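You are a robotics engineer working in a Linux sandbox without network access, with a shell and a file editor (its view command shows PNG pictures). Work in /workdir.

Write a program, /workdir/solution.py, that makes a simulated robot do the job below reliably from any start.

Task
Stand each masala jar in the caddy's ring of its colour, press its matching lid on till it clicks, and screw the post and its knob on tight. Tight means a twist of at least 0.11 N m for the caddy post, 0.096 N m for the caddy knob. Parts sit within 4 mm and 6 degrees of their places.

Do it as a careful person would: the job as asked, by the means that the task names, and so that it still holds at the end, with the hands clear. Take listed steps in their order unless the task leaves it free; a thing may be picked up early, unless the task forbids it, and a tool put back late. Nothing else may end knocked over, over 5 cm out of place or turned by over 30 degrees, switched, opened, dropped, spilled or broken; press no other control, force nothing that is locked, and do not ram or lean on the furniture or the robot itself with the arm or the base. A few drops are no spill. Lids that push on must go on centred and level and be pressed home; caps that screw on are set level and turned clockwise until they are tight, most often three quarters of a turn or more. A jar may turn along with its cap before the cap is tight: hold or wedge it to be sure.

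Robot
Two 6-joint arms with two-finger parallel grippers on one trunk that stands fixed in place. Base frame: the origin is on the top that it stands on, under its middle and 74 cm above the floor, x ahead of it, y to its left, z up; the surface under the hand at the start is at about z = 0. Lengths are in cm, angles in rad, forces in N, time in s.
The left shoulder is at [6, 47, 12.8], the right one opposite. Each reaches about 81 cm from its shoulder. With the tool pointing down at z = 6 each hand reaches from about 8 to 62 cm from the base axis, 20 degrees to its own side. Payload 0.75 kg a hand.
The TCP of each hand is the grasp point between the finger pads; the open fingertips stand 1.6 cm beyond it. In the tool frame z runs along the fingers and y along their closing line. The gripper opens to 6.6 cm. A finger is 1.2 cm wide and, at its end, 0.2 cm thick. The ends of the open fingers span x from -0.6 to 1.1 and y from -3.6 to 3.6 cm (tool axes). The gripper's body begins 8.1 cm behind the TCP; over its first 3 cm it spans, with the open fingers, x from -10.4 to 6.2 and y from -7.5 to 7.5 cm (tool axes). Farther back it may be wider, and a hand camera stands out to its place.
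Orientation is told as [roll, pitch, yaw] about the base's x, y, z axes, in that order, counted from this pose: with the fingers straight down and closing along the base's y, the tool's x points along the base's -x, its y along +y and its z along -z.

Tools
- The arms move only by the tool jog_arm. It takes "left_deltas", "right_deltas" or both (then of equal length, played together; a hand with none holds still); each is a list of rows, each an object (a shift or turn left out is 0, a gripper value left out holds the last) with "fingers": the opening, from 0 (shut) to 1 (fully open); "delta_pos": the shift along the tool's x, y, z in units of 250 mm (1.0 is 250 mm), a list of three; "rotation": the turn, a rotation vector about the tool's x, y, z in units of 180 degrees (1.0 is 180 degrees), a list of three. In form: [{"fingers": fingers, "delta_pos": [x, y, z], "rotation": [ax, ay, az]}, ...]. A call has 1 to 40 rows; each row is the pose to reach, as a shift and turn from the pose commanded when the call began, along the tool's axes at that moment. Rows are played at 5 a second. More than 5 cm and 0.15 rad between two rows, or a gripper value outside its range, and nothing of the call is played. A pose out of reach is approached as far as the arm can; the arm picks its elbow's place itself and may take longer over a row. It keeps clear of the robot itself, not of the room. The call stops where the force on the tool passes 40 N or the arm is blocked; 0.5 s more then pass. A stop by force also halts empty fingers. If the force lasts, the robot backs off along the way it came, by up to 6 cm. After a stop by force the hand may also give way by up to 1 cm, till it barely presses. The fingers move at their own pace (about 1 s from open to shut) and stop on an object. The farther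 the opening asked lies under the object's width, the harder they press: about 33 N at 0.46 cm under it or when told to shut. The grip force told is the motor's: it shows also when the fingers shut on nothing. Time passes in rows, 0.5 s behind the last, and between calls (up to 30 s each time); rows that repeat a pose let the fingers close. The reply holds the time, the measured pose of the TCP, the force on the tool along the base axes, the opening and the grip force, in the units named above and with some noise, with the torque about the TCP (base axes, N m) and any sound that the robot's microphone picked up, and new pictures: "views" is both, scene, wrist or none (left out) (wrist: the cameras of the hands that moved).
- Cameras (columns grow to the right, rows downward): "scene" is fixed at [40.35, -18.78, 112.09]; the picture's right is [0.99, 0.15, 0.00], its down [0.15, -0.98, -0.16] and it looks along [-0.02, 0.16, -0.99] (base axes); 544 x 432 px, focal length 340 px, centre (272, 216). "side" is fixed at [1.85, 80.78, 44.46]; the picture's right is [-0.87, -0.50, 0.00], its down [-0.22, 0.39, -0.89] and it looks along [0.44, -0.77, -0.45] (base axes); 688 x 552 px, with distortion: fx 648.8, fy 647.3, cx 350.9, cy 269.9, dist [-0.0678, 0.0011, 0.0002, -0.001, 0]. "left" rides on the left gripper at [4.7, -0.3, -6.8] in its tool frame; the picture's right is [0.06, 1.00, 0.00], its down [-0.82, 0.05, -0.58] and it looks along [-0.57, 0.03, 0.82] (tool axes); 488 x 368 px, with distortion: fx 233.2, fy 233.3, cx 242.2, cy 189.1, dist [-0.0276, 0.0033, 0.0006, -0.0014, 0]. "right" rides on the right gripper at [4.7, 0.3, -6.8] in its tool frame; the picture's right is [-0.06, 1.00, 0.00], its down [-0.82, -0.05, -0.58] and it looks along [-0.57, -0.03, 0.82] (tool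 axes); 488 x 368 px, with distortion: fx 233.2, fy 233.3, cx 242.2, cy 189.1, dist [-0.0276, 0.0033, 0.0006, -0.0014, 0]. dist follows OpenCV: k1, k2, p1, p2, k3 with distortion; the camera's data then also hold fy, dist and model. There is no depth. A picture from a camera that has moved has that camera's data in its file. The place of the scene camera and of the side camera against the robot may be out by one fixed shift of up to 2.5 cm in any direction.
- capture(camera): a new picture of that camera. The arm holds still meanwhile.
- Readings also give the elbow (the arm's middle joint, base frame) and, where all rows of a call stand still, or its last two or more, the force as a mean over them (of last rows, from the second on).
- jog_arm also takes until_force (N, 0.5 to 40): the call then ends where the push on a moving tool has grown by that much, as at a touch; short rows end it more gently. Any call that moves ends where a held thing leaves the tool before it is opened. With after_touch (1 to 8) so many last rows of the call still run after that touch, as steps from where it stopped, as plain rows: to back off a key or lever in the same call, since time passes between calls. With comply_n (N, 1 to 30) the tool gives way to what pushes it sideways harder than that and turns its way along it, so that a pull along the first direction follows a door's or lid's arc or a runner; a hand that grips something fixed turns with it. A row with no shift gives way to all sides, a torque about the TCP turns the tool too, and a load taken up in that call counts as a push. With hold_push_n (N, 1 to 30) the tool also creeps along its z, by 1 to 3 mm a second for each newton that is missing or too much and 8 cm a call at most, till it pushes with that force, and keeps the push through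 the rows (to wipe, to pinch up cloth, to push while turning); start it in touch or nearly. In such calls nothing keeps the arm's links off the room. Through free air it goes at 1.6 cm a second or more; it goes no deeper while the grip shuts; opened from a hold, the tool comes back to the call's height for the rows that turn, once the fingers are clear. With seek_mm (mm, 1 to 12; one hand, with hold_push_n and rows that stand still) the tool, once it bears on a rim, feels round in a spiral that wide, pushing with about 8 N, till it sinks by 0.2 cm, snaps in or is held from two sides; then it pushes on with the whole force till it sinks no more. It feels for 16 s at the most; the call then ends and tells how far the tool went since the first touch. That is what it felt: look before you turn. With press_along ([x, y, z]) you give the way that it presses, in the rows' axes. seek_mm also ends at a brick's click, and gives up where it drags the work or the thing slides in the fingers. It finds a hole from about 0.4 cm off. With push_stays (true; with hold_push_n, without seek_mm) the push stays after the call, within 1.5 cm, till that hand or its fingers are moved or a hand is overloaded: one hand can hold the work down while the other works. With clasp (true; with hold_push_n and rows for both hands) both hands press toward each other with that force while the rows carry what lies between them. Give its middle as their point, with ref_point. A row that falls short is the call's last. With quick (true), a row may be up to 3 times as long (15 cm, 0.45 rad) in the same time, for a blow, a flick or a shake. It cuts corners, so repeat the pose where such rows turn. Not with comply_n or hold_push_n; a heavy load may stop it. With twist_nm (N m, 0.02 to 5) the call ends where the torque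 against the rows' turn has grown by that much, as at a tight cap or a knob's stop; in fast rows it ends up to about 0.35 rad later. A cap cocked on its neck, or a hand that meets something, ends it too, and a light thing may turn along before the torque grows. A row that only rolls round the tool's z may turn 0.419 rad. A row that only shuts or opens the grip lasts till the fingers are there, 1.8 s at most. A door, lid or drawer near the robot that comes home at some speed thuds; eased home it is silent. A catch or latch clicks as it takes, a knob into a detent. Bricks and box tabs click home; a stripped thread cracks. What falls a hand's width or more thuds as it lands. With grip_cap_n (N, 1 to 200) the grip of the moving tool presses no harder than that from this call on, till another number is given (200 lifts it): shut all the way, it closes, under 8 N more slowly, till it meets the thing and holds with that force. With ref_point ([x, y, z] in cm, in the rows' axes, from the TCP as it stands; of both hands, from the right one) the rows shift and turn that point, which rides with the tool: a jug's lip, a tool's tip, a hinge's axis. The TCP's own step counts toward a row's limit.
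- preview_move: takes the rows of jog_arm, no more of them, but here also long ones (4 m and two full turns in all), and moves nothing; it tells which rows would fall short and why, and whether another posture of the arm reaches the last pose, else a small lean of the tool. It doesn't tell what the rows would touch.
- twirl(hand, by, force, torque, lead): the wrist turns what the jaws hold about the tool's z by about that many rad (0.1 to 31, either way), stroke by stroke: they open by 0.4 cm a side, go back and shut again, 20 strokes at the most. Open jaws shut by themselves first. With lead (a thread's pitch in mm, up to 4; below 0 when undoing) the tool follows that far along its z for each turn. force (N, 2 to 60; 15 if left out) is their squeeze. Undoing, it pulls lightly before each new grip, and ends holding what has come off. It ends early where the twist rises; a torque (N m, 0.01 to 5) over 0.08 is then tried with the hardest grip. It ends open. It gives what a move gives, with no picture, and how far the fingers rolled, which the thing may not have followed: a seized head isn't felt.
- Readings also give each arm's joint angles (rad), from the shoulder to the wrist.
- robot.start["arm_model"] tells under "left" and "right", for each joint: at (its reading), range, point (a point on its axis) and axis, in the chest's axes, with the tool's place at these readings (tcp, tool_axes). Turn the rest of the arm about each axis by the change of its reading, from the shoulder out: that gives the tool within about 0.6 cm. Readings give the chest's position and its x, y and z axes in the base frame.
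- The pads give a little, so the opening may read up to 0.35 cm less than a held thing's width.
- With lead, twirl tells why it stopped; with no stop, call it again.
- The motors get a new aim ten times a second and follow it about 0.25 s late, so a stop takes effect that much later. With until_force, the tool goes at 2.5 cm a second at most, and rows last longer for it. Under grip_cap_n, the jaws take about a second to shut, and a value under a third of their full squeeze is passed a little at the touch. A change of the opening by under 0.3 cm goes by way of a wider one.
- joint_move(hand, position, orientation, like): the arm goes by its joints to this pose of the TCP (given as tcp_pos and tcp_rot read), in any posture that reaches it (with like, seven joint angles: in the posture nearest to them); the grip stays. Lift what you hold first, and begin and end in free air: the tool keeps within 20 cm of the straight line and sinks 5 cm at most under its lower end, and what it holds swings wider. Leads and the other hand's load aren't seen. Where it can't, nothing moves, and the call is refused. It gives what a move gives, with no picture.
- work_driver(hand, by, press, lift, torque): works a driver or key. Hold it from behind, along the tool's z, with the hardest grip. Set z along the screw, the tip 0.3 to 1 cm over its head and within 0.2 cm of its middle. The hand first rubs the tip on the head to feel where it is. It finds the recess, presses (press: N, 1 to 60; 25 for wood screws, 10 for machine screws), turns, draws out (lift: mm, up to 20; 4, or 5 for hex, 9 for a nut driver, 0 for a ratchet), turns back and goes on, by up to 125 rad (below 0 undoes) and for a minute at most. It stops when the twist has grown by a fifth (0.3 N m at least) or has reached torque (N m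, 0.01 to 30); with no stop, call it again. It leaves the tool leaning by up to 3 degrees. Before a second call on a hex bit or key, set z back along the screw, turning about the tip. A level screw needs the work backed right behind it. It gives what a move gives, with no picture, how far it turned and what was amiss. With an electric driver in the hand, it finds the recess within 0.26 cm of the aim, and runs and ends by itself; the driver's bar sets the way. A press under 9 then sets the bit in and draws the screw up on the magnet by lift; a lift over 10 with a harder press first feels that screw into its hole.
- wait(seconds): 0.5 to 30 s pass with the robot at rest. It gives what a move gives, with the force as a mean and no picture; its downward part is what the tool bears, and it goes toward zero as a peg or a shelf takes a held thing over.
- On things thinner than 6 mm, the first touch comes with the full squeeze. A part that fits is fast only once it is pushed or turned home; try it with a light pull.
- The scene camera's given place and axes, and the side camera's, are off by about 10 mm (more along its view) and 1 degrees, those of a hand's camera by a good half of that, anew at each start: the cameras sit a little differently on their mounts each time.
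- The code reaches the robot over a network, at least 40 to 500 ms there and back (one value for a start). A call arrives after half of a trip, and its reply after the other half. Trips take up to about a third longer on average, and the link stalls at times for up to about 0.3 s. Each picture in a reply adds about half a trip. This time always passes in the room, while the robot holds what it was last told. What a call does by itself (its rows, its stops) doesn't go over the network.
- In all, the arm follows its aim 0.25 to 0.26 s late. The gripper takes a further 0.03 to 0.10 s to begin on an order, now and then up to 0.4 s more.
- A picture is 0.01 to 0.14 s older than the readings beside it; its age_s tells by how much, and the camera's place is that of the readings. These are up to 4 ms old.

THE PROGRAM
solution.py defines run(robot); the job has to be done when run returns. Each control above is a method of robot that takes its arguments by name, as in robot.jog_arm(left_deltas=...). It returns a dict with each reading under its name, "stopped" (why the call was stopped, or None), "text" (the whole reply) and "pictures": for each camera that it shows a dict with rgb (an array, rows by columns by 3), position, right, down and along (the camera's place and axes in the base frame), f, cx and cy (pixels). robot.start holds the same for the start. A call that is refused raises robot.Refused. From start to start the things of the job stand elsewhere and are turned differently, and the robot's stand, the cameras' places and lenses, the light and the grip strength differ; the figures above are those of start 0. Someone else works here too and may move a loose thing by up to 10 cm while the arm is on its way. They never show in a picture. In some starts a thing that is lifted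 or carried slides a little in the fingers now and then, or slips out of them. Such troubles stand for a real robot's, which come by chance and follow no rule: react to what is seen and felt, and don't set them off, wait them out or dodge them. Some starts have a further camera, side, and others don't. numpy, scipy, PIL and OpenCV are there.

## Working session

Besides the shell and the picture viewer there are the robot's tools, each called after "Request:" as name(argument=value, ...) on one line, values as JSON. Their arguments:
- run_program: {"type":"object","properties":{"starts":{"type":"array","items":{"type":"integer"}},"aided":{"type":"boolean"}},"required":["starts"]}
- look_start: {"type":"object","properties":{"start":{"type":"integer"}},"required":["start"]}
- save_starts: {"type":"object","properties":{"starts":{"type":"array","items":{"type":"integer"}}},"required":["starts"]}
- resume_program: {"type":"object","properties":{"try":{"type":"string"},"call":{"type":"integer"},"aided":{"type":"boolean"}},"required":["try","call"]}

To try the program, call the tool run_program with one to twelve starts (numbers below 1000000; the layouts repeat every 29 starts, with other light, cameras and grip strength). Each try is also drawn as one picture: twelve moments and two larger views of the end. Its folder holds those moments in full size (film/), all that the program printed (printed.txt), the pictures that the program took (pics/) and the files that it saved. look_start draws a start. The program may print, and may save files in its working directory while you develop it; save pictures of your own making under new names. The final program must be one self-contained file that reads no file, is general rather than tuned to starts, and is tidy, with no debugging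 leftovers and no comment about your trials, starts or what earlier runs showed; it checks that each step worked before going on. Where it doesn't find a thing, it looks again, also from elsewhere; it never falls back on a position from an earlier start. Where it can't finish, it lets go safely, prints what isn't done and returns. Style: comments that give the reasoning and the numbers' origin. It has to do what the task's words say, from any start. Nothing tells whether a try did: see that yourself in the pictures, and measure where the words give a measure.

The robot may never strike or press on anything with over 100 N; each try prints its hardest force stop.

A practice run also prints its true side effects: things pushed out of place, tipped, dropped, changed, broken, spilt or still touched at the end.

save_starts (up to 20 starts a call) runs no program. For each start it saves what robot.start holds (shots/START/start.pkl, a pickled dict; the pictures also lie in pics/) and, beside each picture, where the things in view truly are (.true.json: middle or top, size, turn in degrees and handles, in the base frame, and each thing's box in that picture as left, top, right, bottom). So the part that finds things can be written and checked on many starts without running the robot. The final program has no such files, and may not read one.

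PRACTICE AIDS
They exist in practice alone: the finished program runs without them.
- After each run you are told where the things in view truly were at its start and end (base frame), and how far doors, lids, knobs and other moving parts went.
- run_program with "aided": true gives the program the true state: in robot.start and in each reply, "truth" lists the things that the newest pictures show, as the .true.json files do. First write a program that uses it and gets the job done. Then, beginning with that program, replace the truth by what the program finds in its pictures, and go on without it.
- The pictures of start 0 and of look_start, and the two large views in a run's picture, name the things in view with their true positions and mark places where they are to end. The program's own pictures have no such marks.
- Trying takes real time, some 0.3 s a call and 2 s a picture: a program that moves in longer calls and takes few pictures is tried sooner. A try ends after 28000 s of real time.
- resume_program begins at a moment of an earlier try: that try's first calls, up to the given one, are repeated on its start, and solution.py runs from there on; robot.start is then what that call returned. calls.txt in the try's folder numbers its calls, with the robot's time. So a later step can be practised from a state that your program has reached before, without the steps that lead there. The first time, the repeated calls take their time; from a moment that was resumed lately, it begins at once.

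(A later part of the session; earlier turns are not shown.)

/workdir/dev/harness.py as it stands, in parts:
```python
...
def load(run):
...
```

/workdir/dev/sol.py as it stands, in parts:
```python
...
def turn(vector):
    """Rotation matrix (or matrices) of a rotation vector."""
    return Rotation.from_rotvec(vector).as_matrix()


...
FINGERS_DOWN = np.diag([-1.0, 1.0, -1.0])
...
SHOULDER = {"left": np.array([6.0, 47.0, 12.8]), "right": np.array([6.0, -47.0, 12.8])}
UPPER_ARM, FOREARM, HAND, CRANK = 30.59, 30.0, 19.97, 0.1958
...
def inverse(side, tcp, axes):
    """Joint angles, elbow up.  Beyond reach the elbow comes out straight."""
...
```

```bash
cd /workdir; for r in 118 119; do echo == $r; grep "DROP\|locate\|middle\|TROUBLE in trip\|  plan\|seat off" runs/040_start$r/detail.txt | grep -v injected | cut -c1-170 | sed 's/TROUBLE in trip/!!/' | awk '!(/no hand can/ && s[$0]++)' | awk '/DROP/{d=1} d{print} /seat off/{d=0}' | head -110; done
```

```text
== 118
  DROP red jar row 2 of 3 at [45.979  0.479  4.267] width 0.01
  [47] locate red jar True 2.0s 0.67/167 0.68/174 0.64/166 0.47/102 0.52/152 0.45/130 0.55/167 0.47/110
     middle [46.896 -0.539  5.014] tilt 149 true [46.0, -0.1, 4.4] tilt 0
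  !! no hand can get at the red jar and its seat
  plan right lean 0.25 yaws 1.25 0.77 from [ 14.721 -20.404   0.2  ] wait None
  DROP blue jar row 2 of 7 at [48.495 -5.869  8.238] width 0.02
  [64] locate blue jar True 1.7s 0.65/113 0.60/106 0.61/115 0.62/60 0.63/116 0.68/57 0.63/112 0.66/123
     middle [48.997 -5.172  1.681] tilt 34 true [46.1, -0.1, 4.4] tilt 0
  plan right lean -0.45 yaws 1.13 -1.33 from [49.857 -3.601 -0.971] wait None
  !! the fingers shut to 0.01 cm, which is not the blue jar's width
  [79] locate blue jar True 1.7s 0.68/125 0.59/103 0.66/120 0.64/120 0.70/50 0.62/74 0.67/120 0.58/73
     middle [48.856 -5.525  1.08 ] tilt 21 true [46.0, 0.1, 4.4] tilt 0
  !! no hand can get at the blue jar and its seat
  plan left lean 0.06 yaws -1.12 -0.92 from [15.966 26.217  0.2  ] wait None
  DROP white jar row 0 of 3 at [39.461  2.941  3.824] width 0.0
  [96] locate white jar True 1.8s 0.67/172 0.64/145 0.64/172 0.73/189 0.65/169 0.74/171 0.69/157 0.71/177
     middle [39.367  3.293  4.918] tilt 9 true [39.6, 2.6, 4.4] tilt 0
  plan left lean 0.18 yaws -1.26 -0.92 from [39.29   3.796  1.758] wait None
  seat off [-0.048 -0.056  0.   ] tilt 0.0 true [39.5, 2.5, 4.4] tilt 0
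  DROP pink jar row 0 of 3 at [32.987  0.111  3.599] width 0.0
  [130] locate pink jar True 1.5s 0.67/191 0.62/190 0.71/174 0.62/167 0.79/203 0.70/215 0.58/179 0.75/200
     middle [32.904  0.73   4.806] tilt 8 true [33.1, 0.1, 4.4] tilt 0
  plan right lean 0.00 yaws 1.06 0.88 from [32.982  1.156  1.635] wait None
  seat off [0.086 0.005 0.   ] tilt 0.0 true [33.3, -0.1, 4.4] tilt 0
  DROP yellow jar row 0 of 2 at [17.231 -0.525  0.745] width 0.01
  [166] locate yellow jar True 1.7s 0.98/256 0.97/256 0.63/169 0.64/170 0.98/255 0.98/258 0.45/121 0.49/130
     middle [19.204 -9.895  2.702] tilt 88 true [19.2, -9.9, 2.7] tilt 88
  plan right lean 0.85 yaws -1.35 0.82 from [18.417 -6.796  2.582] wait [17.    -0.066  0.   ]
  plan right lean 0.00 yaws 1.33 0.71 from [17.572  0.607  0.083] wait None
  seat off [0.114 0.036 0.   ] tilt 0.0 true [46.1, -12.8, 4.4] tilt 0
  DROP green jar row 2 of 21 at [39.551 44.205  8.822] width 0.0
  [213] locate green jar True 1.8s 0.62/54 0.75/38 0.63/27 0.52/31 0.30/20 0.40/24 0.41/27 0.36/36
     middle [26.212 54.771 13.635] tilt 43 true [21.0, 66.1, 2.7] tilt 88
  plan left lean 0.35 yaws -0.93 -1.49 from [24.955 56.546 11.289] wait None
  [218] locate green jar True 1.7s 0.92/255 0.92/252 0.91/250 0.63/173 0.59/163 0.92/257 0.94/258 0.91/251
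     middle [20.502 66.086  2.439] tilt 88 true [21.0, 66.1, 2.7] tilt 88
  plan left lean 1.00 yaws 3.65 -2.74 from [23.447 67.333  2.331] wait [17.    -0.066  0.   ]
  !! the left arm fell short of its aim
  plan left lean 1.00 yaws 3.65 -2.74 from [23.633 67.456  2.416] wait [17.    -0.066  0.   ]
  !! the left arm fell short of its aim
  plan left lean 0.00 yaws -0.44 -1.34 from [37.938 31.98   0.2  ] wait [17.    -0.066  0.   ]
  DROP purple jar row 0 of 1 at [17.408  0.325 -0.023] width 5.39
  plan right lean 0.00 yaws 1.34 0.76 from [16.926 -0.061  0.111] wait None
  seat off [ 0.023 -0.127  0.   ] tilt 0.0 true [39.7, -15.7, 4.4] tilt 0
  DROP orange jar row 5 of 12 at [ 37.048 -23.794  10.755] width 0.02
  [282] locate orange jar True 1.8s 0.90/288 0.90/289 0.90/287 0.66/120 0.62/111 0.72/96 0.70/111 0.67/80
     middle [ 40.314 -31.63    3.566] tilt 0 true [39.9, -32.0, 3.6] tilt 0
  plan right lean 0.00 yaws 0.42 0.20 from [ 40.314 -31.63    0.366] wait None
  seat off [-0.065 -0.075  0.   ] tilt 0.0 true [33.2, -12.9, 4.4] tilt 0
  DROP white lid row 1 of 3 at [39.293  2.969  8.689] width 0.0
  [353] locate white lid True 2.3s 0.83/242 0.83/241 0.82/239 0.58/132 0.82/239 0.82/240 0.83/192 0.83/242
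     middle [39.427  2.846  8.907] tilt 0 true [39.6, 2.5, 8.6] tilt 0
  plan left lean 0.12 yaws -0.92 -0.92 from [39.427  2.846  7.407] wait None
  !! the white lid did not click
  plan left lean 0.00 yaws -0.57 -1.05 from [26.772 33.781  0.2  ] wait None
  DROP pink lid row 4 of 16 at [33.54  19.194  8.629] width 0.01
  [396] locate pink lid True 1.7s 0.98/202 0.97/201 0.97/200 0.96/199 0.95/197 0.83/228 0.90/187 0.80/215
     middle [32.102 27.741 -0.041] tilt 171 true [32.7, 27.6, 2.2] tilt 5
  !! no hand can get at the pink lid and its seat
  plan right lean 0.00 yaws -0.26 0.71 from [ 39.585 -55.924   0.2  ] wait None
  DROP yellow lid row 1 of 6 at [ 46.128 -12.005  12.018] width 0.03
  [412] locate yellow lid True 1.9s 0.87/181 0.63/98 0.68/81 0.75/73 0.57/132 0.76/207 0.53/118 0.73/206
     middle [ 51.016 -15.387   3.413] tilt 28 true [51.4, -17.1, 1.4] tilt 151
  plan right lean -0.30 yaws -0.97 -0.68 from [ 51.318 -16.034   2.095] wait None
  !! the fingers shut to 0.01 cm, which is not the yellow lid's width
  [424] locate yellow lid True 2.0s 0.76/169 0.86/189 0.93/205 0.62/139 0.60/130 0.75/218 0.53/121 0.65/188
     middle [ 51.519 -16.441   1.15 ] tilt 152 true [51.4, -17.1, 1.4] tilt 151
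  !! no hand can get at the yellow lid and its seat
  plan right lean 0.00 yaws 0.74 0.76 from [ 27.864 -27.153   0.2  ] wait None
  DROP purple lid row 6 of 10 at [35.907 -9.722 22.944] width 0.0
  [439] locate purple lid True 1.8s 0.89/205 0.88/203 0.87/202 0.68/131 0.65/96 0.51/109 0.51/108 0.44/100
     middle [35.343 -5.629  2.368] tilt 151 true [35.5, -6.0, 2.6] tilt 150
  !! no hand can get at the purple lid and its seat
  plan left lean 0.00 yaws -0.20 -1.28 from [24.971 43.146  0.2  ] wait [12.    -4.066  0.   ]
  DROP orange lid row 10 of 24 at [27.794  9.2   12.732] width 0.0
  [454] locate orange lid True 2.2s 0.75/189 0.72/182 0.73/184 0.77/193 0.75/189 0.38/97 0.39/99 0.74/188
     middle [31.278 16.04   3.738] tilt 65 true [31.6, 15.7, 3.9] tilt 63
  plan right lean 0.70 yaws -0.36 1.08 from [30.378 17.062  3.108] wait [12.    -4.066  0.   ]
  !! the fingers shut to 0.0 cm, which is not the orange lid's width
  [469] locate orange lid True 2.0s 0.80/227 0.80/226 0.80/228 0.77/213 0.41/116 0.79/224 0.80/226 0.80/226
     middle [30.306 16.132  3.713] tilt 55 true [30.6, 15.9, 3.8] tilt 53
  plan left lean 0.55 yaws -0.91 -1.15 from [29.481 17.035  2.844] wait None
  seat off [-0.07  -0.073  0.   ] tilt 0.0 true [33.1, -12.9, 8.6] tilt 0
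  DROP post row 0 of 1 at [16.416 -0.28   1.045] width 1.67
  plan right lean 0.00 yaws 1.36 0.89 from [15.849 -0.132 -0.016] wait None
  !! the post did not find its stud
  plan right lean 0.00 yaws 1.35 0.89 from [16.359 -0.347  0.183] wait None
  !! the post did not find its stud
  plan right lean 0.00 yaws 1.36 0.88 from [16.187 -0.004  0.17 ] wait None
  seat off [ 0.056 -0.02   0.   ] tilt 0.0 
  DROP knob row 8 of 24 at [ 50.804 -19.315  10.906] width 0.43
  [721] locate knob True 3.5s 0.29/37 0.47/50 0.53/45 0.53/33 0.53/42 0.57/31 0.65/51 0.64/57
     middle [27.892 -5.293  1.17 ] tilt 42 
  !! no hand can get at the knob and its seat
== 119
  DROP blue jar row 0 of 6 at [49.712  3.967  9.824] width 0.0
  [46] locate blue jar True 1.9s 0.73/121 0.72/126 0.76/156 0.72/121 0.73/123 0.78/119 0.75/126 0.83/177
     middle [49.743  3.239  1.672] tilt 35 true [39.7, 6.7, 5.1] tilt 27
  plan left lean -0.30 yaws -0.97 1.66 from [50.808  1.73  -0.94 ] wait None
  !! the fingers shut to 0.02 cm, which is not the blue jar's width
  [58] locate blue jar True 1.8s 0.74/131 0.69/128 0.73/132 0.67/102 0.72/157 0.66/124 0.69/51 0.68/47
     middle [49.775  3.213  1.631] tilt 35 true [39.7, 6.7, 5.1] tilt 27
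  plan left lean -0.45 yaws -0.96 -3.05 from [50.935  1.775 -0.982] wait None
  !! the fingers shut to 6.47 cm, which is not the blue jar's width
  plan left lean 0.45 yaws -0.24 -1.06 from [61.608 33.102  0.2  ] wait None
  DROP yellow jar row 5 of 18 at [47.469 23.087  8.608] width 0.0
  [82] locate yellow jar True 1.8s 0.90/282 0.55/172 0.90/282 0.66/205 0.47/148 0.43/136 0.30/96 0.47/151
     middle [41.236 24.24   2.876] tilt 88 true [40.8, 24.0, 3.1] tilt 88
  plan left lean 0.85 yaws -2.07 -1.95 from [42.777 27.042  2.746] wait [13.    -1.141  0.   ]
  plan right lean 0.25 yaws 1.41 0.83 from [13.553 -0.84  -0.058] wait None
  seat off [ 0.088 -0.075  0.   ] tilt 0.0 true [46.1, -2.8, 4.4] tilt 0
  DROP red jar row 0 of 1 at [12.886 -1.037 -0.039] width 5.45
  plan left lean 0.06 yaws -1.43 -0.74 from [12.892 -0.868  0.012] wait None
  seat off [-0.025 -0.035  0.   ] tilt 0.0 true [46.1, 9.8, 4.4] tilt 0
  DROP purple jar row 0 of 3 at [40.321 -5.115  3.71 ] width 5.45
  plan right lean 0.00 yaws 1.41 0.88 from [13.152 -1.577  0.028] wait None
  !! the caddy did not show where it was
  plan right lean 0.00 yaws 1.42 0.88 from [12.873 -1.139  0.213] wait None
  seat off [ 0.083 -0.055  0.   ] tilt 0.0 true [39.7, -5.6, 4.4] tilt 0
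  DROP orange jar row 0 of 13 at [ 47.092 -26.821   2.9  ] width 0.0
  [223] locate orange jar True 1.6s 0.60/167 0.94/300 0.56/174 0.67/213 0.60/166 0.93/299 0.64/205 0.46/145
     middle [ 47.739 -26.547   3.532] tilt 0 true [46.9, -27.0, 3.6] tilt 0
  plan right lean 0.00 yaws 0.46 0.14 from [ 47.739 -26.547   0.332] wait None
  seat off [-0.038  0.021  0.   ] tilt 0.0 true [33.2, -2.9, 4.4] tilt 0
  DROP green jar row 5 of 6 at [31.176  3.838  4.505] width 0.0
  [262] locate green jar True 1.6s 0.76/191 0.88/206 0.88/205 0.72/189 0.79/199 0.78/187 0.60/136 0.61/153
     middle [31.13   3.779  4.52 ] tilt 0 true [30.6, 3.4, 4.4] tilt 0
  plan left lean 0.00 yaws -1.04 -1.05 from [31.13   3.779  1.32 ] wait None
  seat off [-0.006 -0.048  0.   ] tilt 0.0 true [30.6, 3.4, 4.4] tilt 0
  DROP white jar row 0 of 3 at [40.055 12.672  3.875] width 0.02
  [297] locate white jar True 2.1s 0.50/96 0.35/62 0.40/84 0.28/76 0.33/91 0.36/73 0.30/83 0.29/66
     middle [51.284  3.859  8.831] tilt 34 true [46.1, 9.8, 4.4] tilt 0
  plan left lean -0.15 yaws -0.58 -0.79 from [52.769  2.89   6.167] wait None
  [302] locate white jar True 2.0s 0.82/240 0.79/232 0.59/175 0.81/239 0.82/241 0.51/100 0.48/96 0.47/94
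     middle [39.909 14.296  4.872] tilt 56 true [39.4, 14.0, 4.9] tilt 55
  plan left lean -0.45 yaws -1.32 0.09 from [40.53  11.706  3.098] wait None
  !! the white jar rests on its ring's rim
  plan left lean 0.00 yaws -1.42 -0.79 from [13.159 -0.586  0.094] wait None
  !! the white jar rests on its ring's rim
  plan right lean 0.35 yaws 0.03 1.12 from [ 35.071 -46.088   0.2  ] wait None
  DROP pink jar row 11 of 23 at [42.195 -6.829 12.263] width 0.0
  [370] locate pink jar True 1.8s 0.56/85 0.43/92 0.56/88 0.39/86 0.48/75 0.44/97 0.43/82 0.58/85
     middle [33.428  8.013  6.17 ] tilt 37 true [30.6, 3.4, 4.4] tilt 0
  plan left lean 0.35 yaws -1.97 -1.28 from [34.307  9.739  3.623] wait None
  [376] locate pink jar True 1.5s 0.64/115 0.61/110 0.57/78 0.84/132 0.62/107 0.63/114 0.60/109 0.69/111
     middle [33.685 10.038  1.699] tilt 162 true [39.7, 6.6, 4.9] tilt 76
  !! no hand can get at the pink jar and its seat
  [379] locate blue jar True 1.8s 0.68/112 0.75/79 0.70/140 0.62/106 0.76/156 0.71/79 0.65/109 0.64/101
     middle [49.775  3.286  1.757] tilt 36 true [46.1, -2.8, 4.4] tilt 0
  plan left lean -0.45 yaws -0.96 1.66 from [50.928  1.827 -0.848] wait None
  !! the fingers shut to 0.0 cm, which is not the blue jar's width
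  [393] locate blue jar True 2.0s 0.74/91 0.63/99 0.72/136 0.69/134 0.69/109 0.66/109 0.74/145 0.68/102
     middle [49.679  2.728  0.869] tilt 149 true [46.2, -2.9, 4.4] tilt 0
  !! no hand can get at the blue jar and its seat
  plan left lean 0.00 yaws -1.43 -0.79 from [12.914 -1.276  0.108] wait None
  !! the white jar rests on its ring's rim
  plan left lean 0.00 yaws -1.43 -0.79 from [12.829 -0.687  0.052] wait None
  !! the white jar does not show in the fingers as it should
  plan left lean 0.00 yaws -1.42 -0.79 from [13.098 -1.002 -0.227] wait None
  [447] locate white jar True 2.1s 0.90/284 0.58/184 0.91/286 0.90/282 0.67/213 0.58/182 0.53/170 0.70/222
     middle [13.469  3.282  2.774] tilt 87 true [12.9, 3.2, 2.7] tilt 88
  plan left lean 1.00 yaws -4.55 -2.65 from [13.819  0.104  2.632] wait [13.    -1.141  0.   ]
  plan left lean 0.00 yaws -1.42 -0.79 from [13.131 -0.901 -0.034] wait None
  !! the white jar rests on its ring's rim
  plan left lean 0.00 yaws -1.43 -0.79 from [13.066 -1.944  0.108] wait None
  seat off [-0.032  0.025  0.   ] tilt 0.0 true [39.6, 12.6, 4.4] tilt 0
  DROP yellow lid row 10 of 15 at [41.962  1.536 13.46 ] width 0.01
  [520] locate yellow lid True 2.1s 0.70/55 0.70/56 0.72/53 0.60/68 0.58/73 0.78/62 0.77/58 0.91/222
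     middle [41.529 -4.643  9.169] tilt 0 true [40.9, -5.0, 9.1] tilt 0
  plan right lean 0.25 yaws 0.87 0.83 from [41.529 -4.643  7.669] wait None
  !! the caddy did not show where it was
  plan right lean 0.25 yaws 1.42 0.83 from [12.965 -0.556  0.13 ] wait None
  seat off [-0.014 -0.014  0.   ] tilt 0.0 true [46.2, -2.9, 8.6] tilt 0
  DROP red lid row 7 of 14 at [48.026 15.741 11.083] width 0.0
  [567] locate red lid True 1.8s 0.97/233 0.58/111 0.62/119 0.64/125 0.59/73 0.64/131 0.76/229 0.63/99
     middle [44.175 21.325  1.415] tilt 141 true [46.2, -2.9, 8.6] tilt 0
  !! no hand can get at the red lid and its seat
  plan right lean 0.00 yaws 1.21 0.88 from [ 15.679 -21.103   0.2  ] wait None
  DROP purple lid row 10 of 14 at [34.701  0.728 11.834] width 0.0
  [583] locate purple lid True 2.0s 0.99/228 0.98/226 0.97/223 0.98/227 0.97/225 0.99/228 0.88/259 0.88/261
     middle [34.152  0.924  9.145] tilt 0 true [33.6, 0.7, 9.1] tilt 0
  plan right lean 0.12 yaws 1.04 0.88 from [34.152  0.924  7.645] wait None
  seat off [-0.038 -0.049  0.   ] tilt 0.0 true [39.7, -5.7, 8.6] tilt 0
  DROP orange lid row 15 of 19 at [39.743  1.224 11.332] width 0.02
  [613] locate orange lid True 1.7s 0.97/224 0.81/181 0.96/222 0.95/220 0.97/223 0.76/174 0.80/235 0.80/237
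     middle [38.605  2.351  0.991] tilt 164 true [37.6, 1.7, 3.4] tilt 13
  !! no hand can get at the orange lid and its seat
  plan right lean 0.12 yaws 0.26 1.11 from [ 45.513 -36.392   0.2  ] wait None
  DROP green lid row 12 of 19 at [28.795  3.841 16.223] width 0.02
  [630] locate green lid True 1.8s 0.64/119 0.57/86 0.64/93 0.67/85 0.82/40 0.78/36 0.56/134 0.55/124
     middle [31.349  3.221  4.969] tilt 152 true [36.1, 0.8, 5.0] tilt 92
  !! no hand can get at the green lid and its seat
  plan left lean 0.00 yaws -1.26 -0.79 from [18.223  8.365  0.2  ] wait None
  DROP white lid row 12 of 15 at [46.721 17.291 12.912] width 0.02
  [644] locate white lid True 2.1s 0.93/220 0.92/218 0.59/60 0.92/220 0.73/80 0.67/68 0.77/10 0.73/96
     middle [44.663 15.365  2.024] tilt 125 true [44.2, 15.1, 2.1] tilt 123
  !! no hand can get at the white lid and its seat
  plan left lean 0.00 yaws -0.30 -0.90 from [23.931 41.474  0.2  ] wait None
  DROP post row 0 of 17 at [23.676 41.757  8.476] width 0.0
  [658] locate post True 6.1s 0.92/411 0.93/416 0.57/253 0.28/102 0.29/89 0.29/129 0.41/184 0.43/193
     middle [23.874 41.404  6.134] tilt 0 
  plan left lean 0.00 yaws -0.30 -0.90 from [23.874 41.404  0.384] wait None
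  !! the post did not find its stud
  plan left lean 0.00 yaws -1.36 -0.90 from [16.157  0.408 -0.04 ] wait None
  !! the left arm fell short of its aim
```

```bash
cd /workdir && for r in 118 119; do grep -n "out of reach\|short" runs/040_start$r/replies.txt | cut -c1-420 | head -5; grep -n -B7 "TROUBLE in [a-z_]* the [a-z]* arm fell short" runs/040_start$r/detail.txt | grep -v "in trip" | cut -c1-150 | tail -32; done
```

```text
223:222 t=536.5 pick jog_arm {'left_deltas': 2} | [18.57, 66.1, 5.01] [0.105, 0.578, -2.663] F[-0.4, 0.1, 2.4] T[-0.1, 0.03, -0.12] w6.59 g0.1 | left hand out of reach, approached as far as the arm can: row 2 (row 2: the arm would meet the robot's body; short by 0.7 cm and 0.0 rad)
230:229 t=547.8 pick jog_arm {'left_deltas': 2} | [18.51, 66.16, 4.93] [0.092, 0.567, -2.67] F[0.3, 0.3, 1.1] T[-0.07, 0.0, -0.1] w6.59 g0.0 | left hand out of reach, approached as far as the arm can: row 2 (row 2: the arm would meet the robot's body; short by 0.6 cm and 0.0 rad)
305:304 t=703.7 pick jog_arm {'left_deltas': 2} | [18.43, 66.14, 4.76] [0.098, 0.564, -2.667] F[-0.6, -0.1, 1.1] T[-0.07, -0.03, -0.09] w6.59 g0.1 | left hand out of reach, approached as far as the arm can: row 2 (row 2: the arm would meet the robot's body; short by 0.5 cm and 0.0 rad)
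312:311 t=714.8 pick jog_arm {'left_deltas': 2} | [18.49, 66.27, 4.66] [0.093, 0.557, -2.665] F[-0.2, 0.4, 2.3] T[-0.07, -0.01, -0.09] w6.59 g0.2 | left hand out of reach, approached as far as the arm can: row 2 (row 2: the arm would meet the robot's body; short by 0.4 cm and 0.0 rad)
319:318 t=726.1 pick jog_arm {'left_deltas': 2} | [18.56, 66.2, 4.78] [0.098, 0.566, -2.669] F[0.2, 0.7, 2.6] T[-0.07, -0.03, -0.1] w6.59 g0.1 | left hand out of reach, approached as far as the arm can: row 2 (row 2: the arm would meet the robot's body; short by 0.4 cm and 0.0 rad)
446-[314 t=717.9] pick left green jar 
447-  [315] fit refit: d [ 0.132  0.034 -0.077] turn [-0.344  0.815  0.071] sup 0.99 n 105 sd [0.131 0.098 0.394]
448-  [317] steer r 0.09 t -0.03 z 0.00 ang 0.008 F [-0.7, 0.2, 1.7]
449-  [317] fit refit: d [-0.124 -0.013  0.068] turn [ 0.255 -0.601 -0.018] sup 0.88 n 85 sd [0.086 0.086 0.115]
450:  TROUBLE in pick the left arm fell short of its aim
--
473-[321 t=729.0] trip green jar
474-[321 t=729.0] plan green jar
475-  plan left lean 1.00 yaws 3.65 -2.74 from [23.623 67.455  2.415] wait [17.    -0.066  0.   ]
476-[321 t=729.0] pick left green jar 
477-  [322] fit refit: d [ 0.713 -1.274 -0.017] turn [-0.094  0.286  0.952] sup 0.95 n 101 sd [0.146 0.104 0.396]
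478-  [324] steer r 0.02 t -0.09 z 0.04 ang 0.004 F [1.2, -0.3, 2.3]
479-  [324] fit refit: d [-0.151 -0.027 -0.002] turn [ 0.111 -0.228  0.247] sup 0.96 n 93 sd [0.084 0.083 0.115]
480:  TROUBLE in pick the left arm fell short of its aim
--
483-[328 t=746.8] trip green jar
484-[328 t=746.8] plan green jar
485-  plan left lean 1.00 yaws 3.95 -2.74 from [24.185 66.154  2.397] wait [17.    -0.066  0.   ]
486-[328 t=746.8] pick left green jar 
487-  [329] fit refit: d [0.127 0.036 0.056] turn [-0.249  0.549 -0.007] sup 0.97 n 102 sd [0.153 0.106 0.367]
488-  [331] steer r 0.09 t -0.09 z 0.00 ang 0.006 F [-0.7, 1.2, 2.2]
489-  [331] fit refit: d [-0.105 -0.033  0.01 ] turn [ 0.142 -0.325 -0.1  ] sup 0.89 n 79 sd [0.092 0.089 0.109]
490:  TROUBLE in pick the left arm fell short of its aim
--
1050-  [700] fit check_seat: d [-0.008 -0.071  0.048] turn [ 0.182 -0.204 -0.   ] sup 0.80 n 114 sd [0.092 0.063 0.095]
1051-  seat off [ 0.056 -0.02   0.   ] tilt 0.0 
1052-[700 t=1630.3] recover
1053-[700 t=1630.3] trip knob
1054-[700 t=1630.3] plan knob
1055-  plan right lean 0.70 yaws 1.31 1.69 from [ 65.523 -30.977   0.2  ] wait [17.    -0.066  0.   ]
1056-[700 t=1630.3] pick right knob 
1057:  TROUBLE in pick the right arm fell short of its aim
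730:729 t=1421.7 bring_over jog_arm {'left_deltas': 17, 'views': 'wrist'} | [43.03, 9.54, 22.18] [-0.009, 0.012, -0.92] F[1.4, -1.2, 0.7] T[0.07, 0.12, 0.02] w1.65 g29.4 | left hand out of reach, approached as far as the arm can: row 13 (row 13: the arm is stretched; short by 3.0 cm and 0.035 rad)
1160-  [723] fit refit: d [ 0.012  0.023 -0.237] turn [ 0. -0.  0.] sup 0.72 n 108 sd [0.087 0.2   0.829]
1161-  [725] steer r -0.03 t -0.04 z -0.67 ang 0.018 F [1.7, -5.1, 0.1]
1162-  [725] fit refit: d [-0.003 -0.01   0.081] turn [ 0. -0. -0.] sup 0.72 n 108 sd [0.064 0.151 0.375]
1163-  [726] steer r 0.04 t 0.01 z 0.88 ang 0.020 F [0.3, -1.4, 2.2]
1164-  [727] steer r -0.01 t 0.02 z -0.03 ang 0.003 F [-0.2, -0.8, 1.2]
1165-  width 1.65 grip 28.5
1166-[728 t=1418.2] bring_over left 
1167:  TROUBLE in bring_over the left arm fell short of its aim
```

```bash
cd /workdir && grep -n "out of reach" runs/040_start118/replies.txt | tail -1 | cut -c1-420;  sed -n '1140,1160p' runs/040_start119/detail.txt | cut -c1-150; grep -c "out of reach" runs/03[3689]*/replies.txt | grep -v ":0"; cd dev; cat > t39.py <<'EOF'
from harness import *
from sol import *
import watch
for run,n,side in [('040_start118',701,'right'),('040_start119',729,'left')]:
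    L={e['n']:e for e in load(run)}; e=L[n]; p=L[n-1]
    print([l for l in e['text'].split('\n') if 'reach' in l]); print('before',p[side+'_joint angles'],'after',e[side+'_joint angles'])
    t0,a0=np.array(p[side+'_tcp_pos']),Rotation.from_euler('xyz',p[side+'_tcp_rot']).as_matrix()@FINGERS_DOWN
    for r in e['kw'][side+'_deltas']:
        t,a=t0+a0@np.array(r['delta_pos'])*25,a0@turn(np.array(r['rotation'])*np.pi); print(t,inverse(side,t,a),'%.2f'%np.linalg.norm(t-a[:,2]*HAND-SHOULDER[side]))
    del L
EOF
python3 t39.py
```

```text
702:701 t=1636.2 pick jog_arm {'right_deltas': 21, 'views': 'wrist'} | [60.66, -29.13, 23.22] [-0.066, -0.616, 1.628] F[-2.7, 0.6, -0.2] T[-0.07, -0.1, -0.1] w6.61 g0.1 | right hand out of reach, approached as far as the arm can: row 12 (row 12: the arm is stretched; short by 1.1 cm and 0.035 rad)
  [708] roll -0.50 of -0.50 tw -0.054
  [709] steer r -0.22 t 0.25 z 0.00 ang 0.006 F [-3.2, 6.5, 6.5]
  [710] roll 0.50 of 0.50 tw -0.001
  [711] steer r 0.11 t -0.40 z 0.00 ang 0.006 F [-0.7, 2.8, 8.3]
  [712] roll -0.50 of -0.50 tw -0.086
  [713] steer r 0.07 t 0.24 z -0.01 ang 0.006 F [5.9, -5.4, 13.6]
  [714] load: d [-0.01  -0.066 -0.965] turn [-0.  0.  0.] foot [ 0.092 -0.034  7.012] at [40.116  3.804  3.556]
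  TROUBLE in find_thread the post did not find its stud
  TROUBLE in trip the post did not find its stud
[714 t=1394.8] recover
[716 t=1396.9] put_down left  
  [717] load: d [0.585 0.065 0.034] turn [-0.494  3.897 -0.025] foot [0.677 0.031 7.046] at [16.268  0.421  3.662]
  [718] steer r -0.12 t -0.09 z -0.71 ang 0.042 F [1.0, -5.1, 3.4]
  [719] steer r 0.11 t 0.02 z 0.04 ang 0.004 F [0.7, -3.6, 4.0]
  [720] steer r 0.14 t -0.02 z 0.37 ang 0.009 F [1.1, -3.8, 5.6]
  [722] fit refit: d [ 0.106 -0.212 -0.24 ] turn [ 0. -0. -0.] sup 0.69 n 99 sd [0.043 0.113 0.102]
[722 t=1407.2] trip post
[722 t=1407.2] plan post
  plan left lean 0.00 yaws -1.36 -0.90 from [16.157  0.408 -0.04 ] wait None
[722 t=1407.2] pick left post 
  [723] fit refit: d [ 0.012  0.023 -0.237] turn [ 0. -0.  0.] sup 0.72 n 108 sd [0.087 0.2   0.829]
['right hand out of reach, approached as far as the arm can: row 12 (row 12: the arm is stretched; short by 1.1 cm and 0.035 rad)']
before [0.848, 0.702, 0.0, 0.541, 0.058, 1.908, -1.923] after [0.115, 0.894, 0.0, 0.248, 0.632, 1.822, -1.274]
[39.64 -7.17 21.62] [ 0.848  0.703  0.538  0.06   1.91  -1.921] 59.70
[39.64 -7.17 21.62] [ 0.848  0.703  0.538  0.06   1.91  -1.921] 59.70
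[42.205 -8.662 21.509] [ 0.772  0.72   0.514  0.118  1.9   -1.859] 59.82
[ 44.701 -10.318  21.463] [ 0.696  0.737  0.489  0.177  1.89  -1.795] 59.94
[ 47.121 -12.137  21.479] [ 0.621  0.756  0.462  0.236  1.881 -1.731] 60.05
[ 49.457 -14.123  21.558] [ 0.546  0.775  0.433  0.294  1.873 -1.666] 60.16
[ 51.7   -16.277  21.699] [ 0.472  0.796  0.401  0.353  1.866 -1.599] 60.27
[ 53.84 -18.6   21.9 ] [ 0.397  0.818  0.365  0.412  1.86  -1.53 ] 60.37
[ 55.864 -21.093  22.16 ] [ 0.324  0.845  0.321  0.472  1.857 -1.458] 60.47
[ 57.763 -23.758  22.478] [ 0.25   0.883  0.254  0.533  1.862 -1.378] 60.56
[ 59.52  -26.594  22.853] [ 0.176  0.917  0.196  0.594  1.862 -1.298] 60.65
[ 61.121 -29.602  23.283] [ 0.103  0.922  0.196  0.649  1.836 -1.234] 60.74
[ 62.549 -32.777  23.766] [ 0.029  0.927  0.196  0.705  1.811 -1.171] 60.82
[ 63.785 -36.116  24.302] [-0.044  0.932  0.196  0.76   1.785 -1.108] 60.89
[ 63.785 -36.116  24.302] [-0.044  0.932  0.196  0.76   1.785 -1.108] 60.89
[ 64.259 -36.067  21.106] [-0.044  0.837  0.492  0.743  1.632 -1.24 ] 59.93
[ 64.734 -36.017  17.911] [-0.043  0.819  0.636  0.744  1.534 -1.319] 59.13
[ 64.836 -35.984  14.685] [-0.043  0.808  0.765  0.752  1.444 -1.395] 58.16
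[ 64.938 -35.952  11.459] [-0.042  0.819  0.853  0.765  1.368 -1.46 ] 57.35
[ 64.938 -35.952  11.459] [-0.042  0.819  0.853  0.765  1.368 -1.46 ] 57.35
[ 64.938 -35.952  11.459] [-0.042  0.819  0.853  0.765  1.368 -1.46 ] 57.35
['left hand out of reach, approached as far as the arm can: row 13 (row 13: the arm is stretched; short by 3.0 cm and 0.035 rad)']
before [1.354, 0.476, 0.0, 1.398, 0.024, 1.276, 0.019] after [0.789, 0.829, 0.0, 0.276, 0.009, 2.051, -0.127]
[15.692  0.475 11.04 ] [-1.355  0.448  1.334 -0.024  1.369 -0.022] 51.05
[15.633  0.441 14.291] [-1.357  0.429  1.254 -0.024  1.467 -0.023] 52.31
[15.582  0.409 17.54 ] [-1.358  0.423  1.156 -0.024  1.572 -0.025] 53.75
[15.531  0.376 20.79 ] [-1.359  0.43   1.035 -0.024  1.685 -0.027] 55.33
[15.531  0.376 20.79 ] [-1.359  0.43   1.035 -0.024  1.685 -0.027] 55.33
[19.566  0.417 21.059] [-1.279  0.473  0.956 -0.021  1.72  -0.004] 56.26
[23.576  0.878 21.329] [-1.2    0.516  0.877 -0.018  1.756  0.018] 57.11
[27.52   1.749 21.6  ] [-1.121  0.558  0.795 -0.015  1.794  0.041] 57.89
[31.354  3.013 21.871] [-1.043  0.601  0.712 -0.012  1.834  0.063] 58.59
[35.042  4.652 22.141] [-0.966  0.645  0.624 -0.009  1.877  0.084] 59.21
[38.551  6.648 22.411] [-0.89   0.693  0.527 -0.007  1.925  0.106] 59.76
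[41.848  8.979 22.679] [-0.813  0.75   0.411 -0.004  1.984  0.128] 60.24
[44.905 11.619 22.945] [-0.737  0.855  0.196 -0.002  2.093  0.15 ] 60.65
[44.905 11.619 22.945] [-0.737  0.855  0.196 -0.002  2.093  0.15 ] 60.65
[44.905 11.619 22.945] [-0.737  0.855  0.196 -0.002  2.093  0.15 ] 60.65
[44.905 11.619 22.945] [-0.737  0.855  0.196 -0.002  2.093  0.15 ] 60.65
[44.905 11.619 22.945] [-0.737  0.855  0.196 -0.002  2.093  0.15 ] 60.65
```

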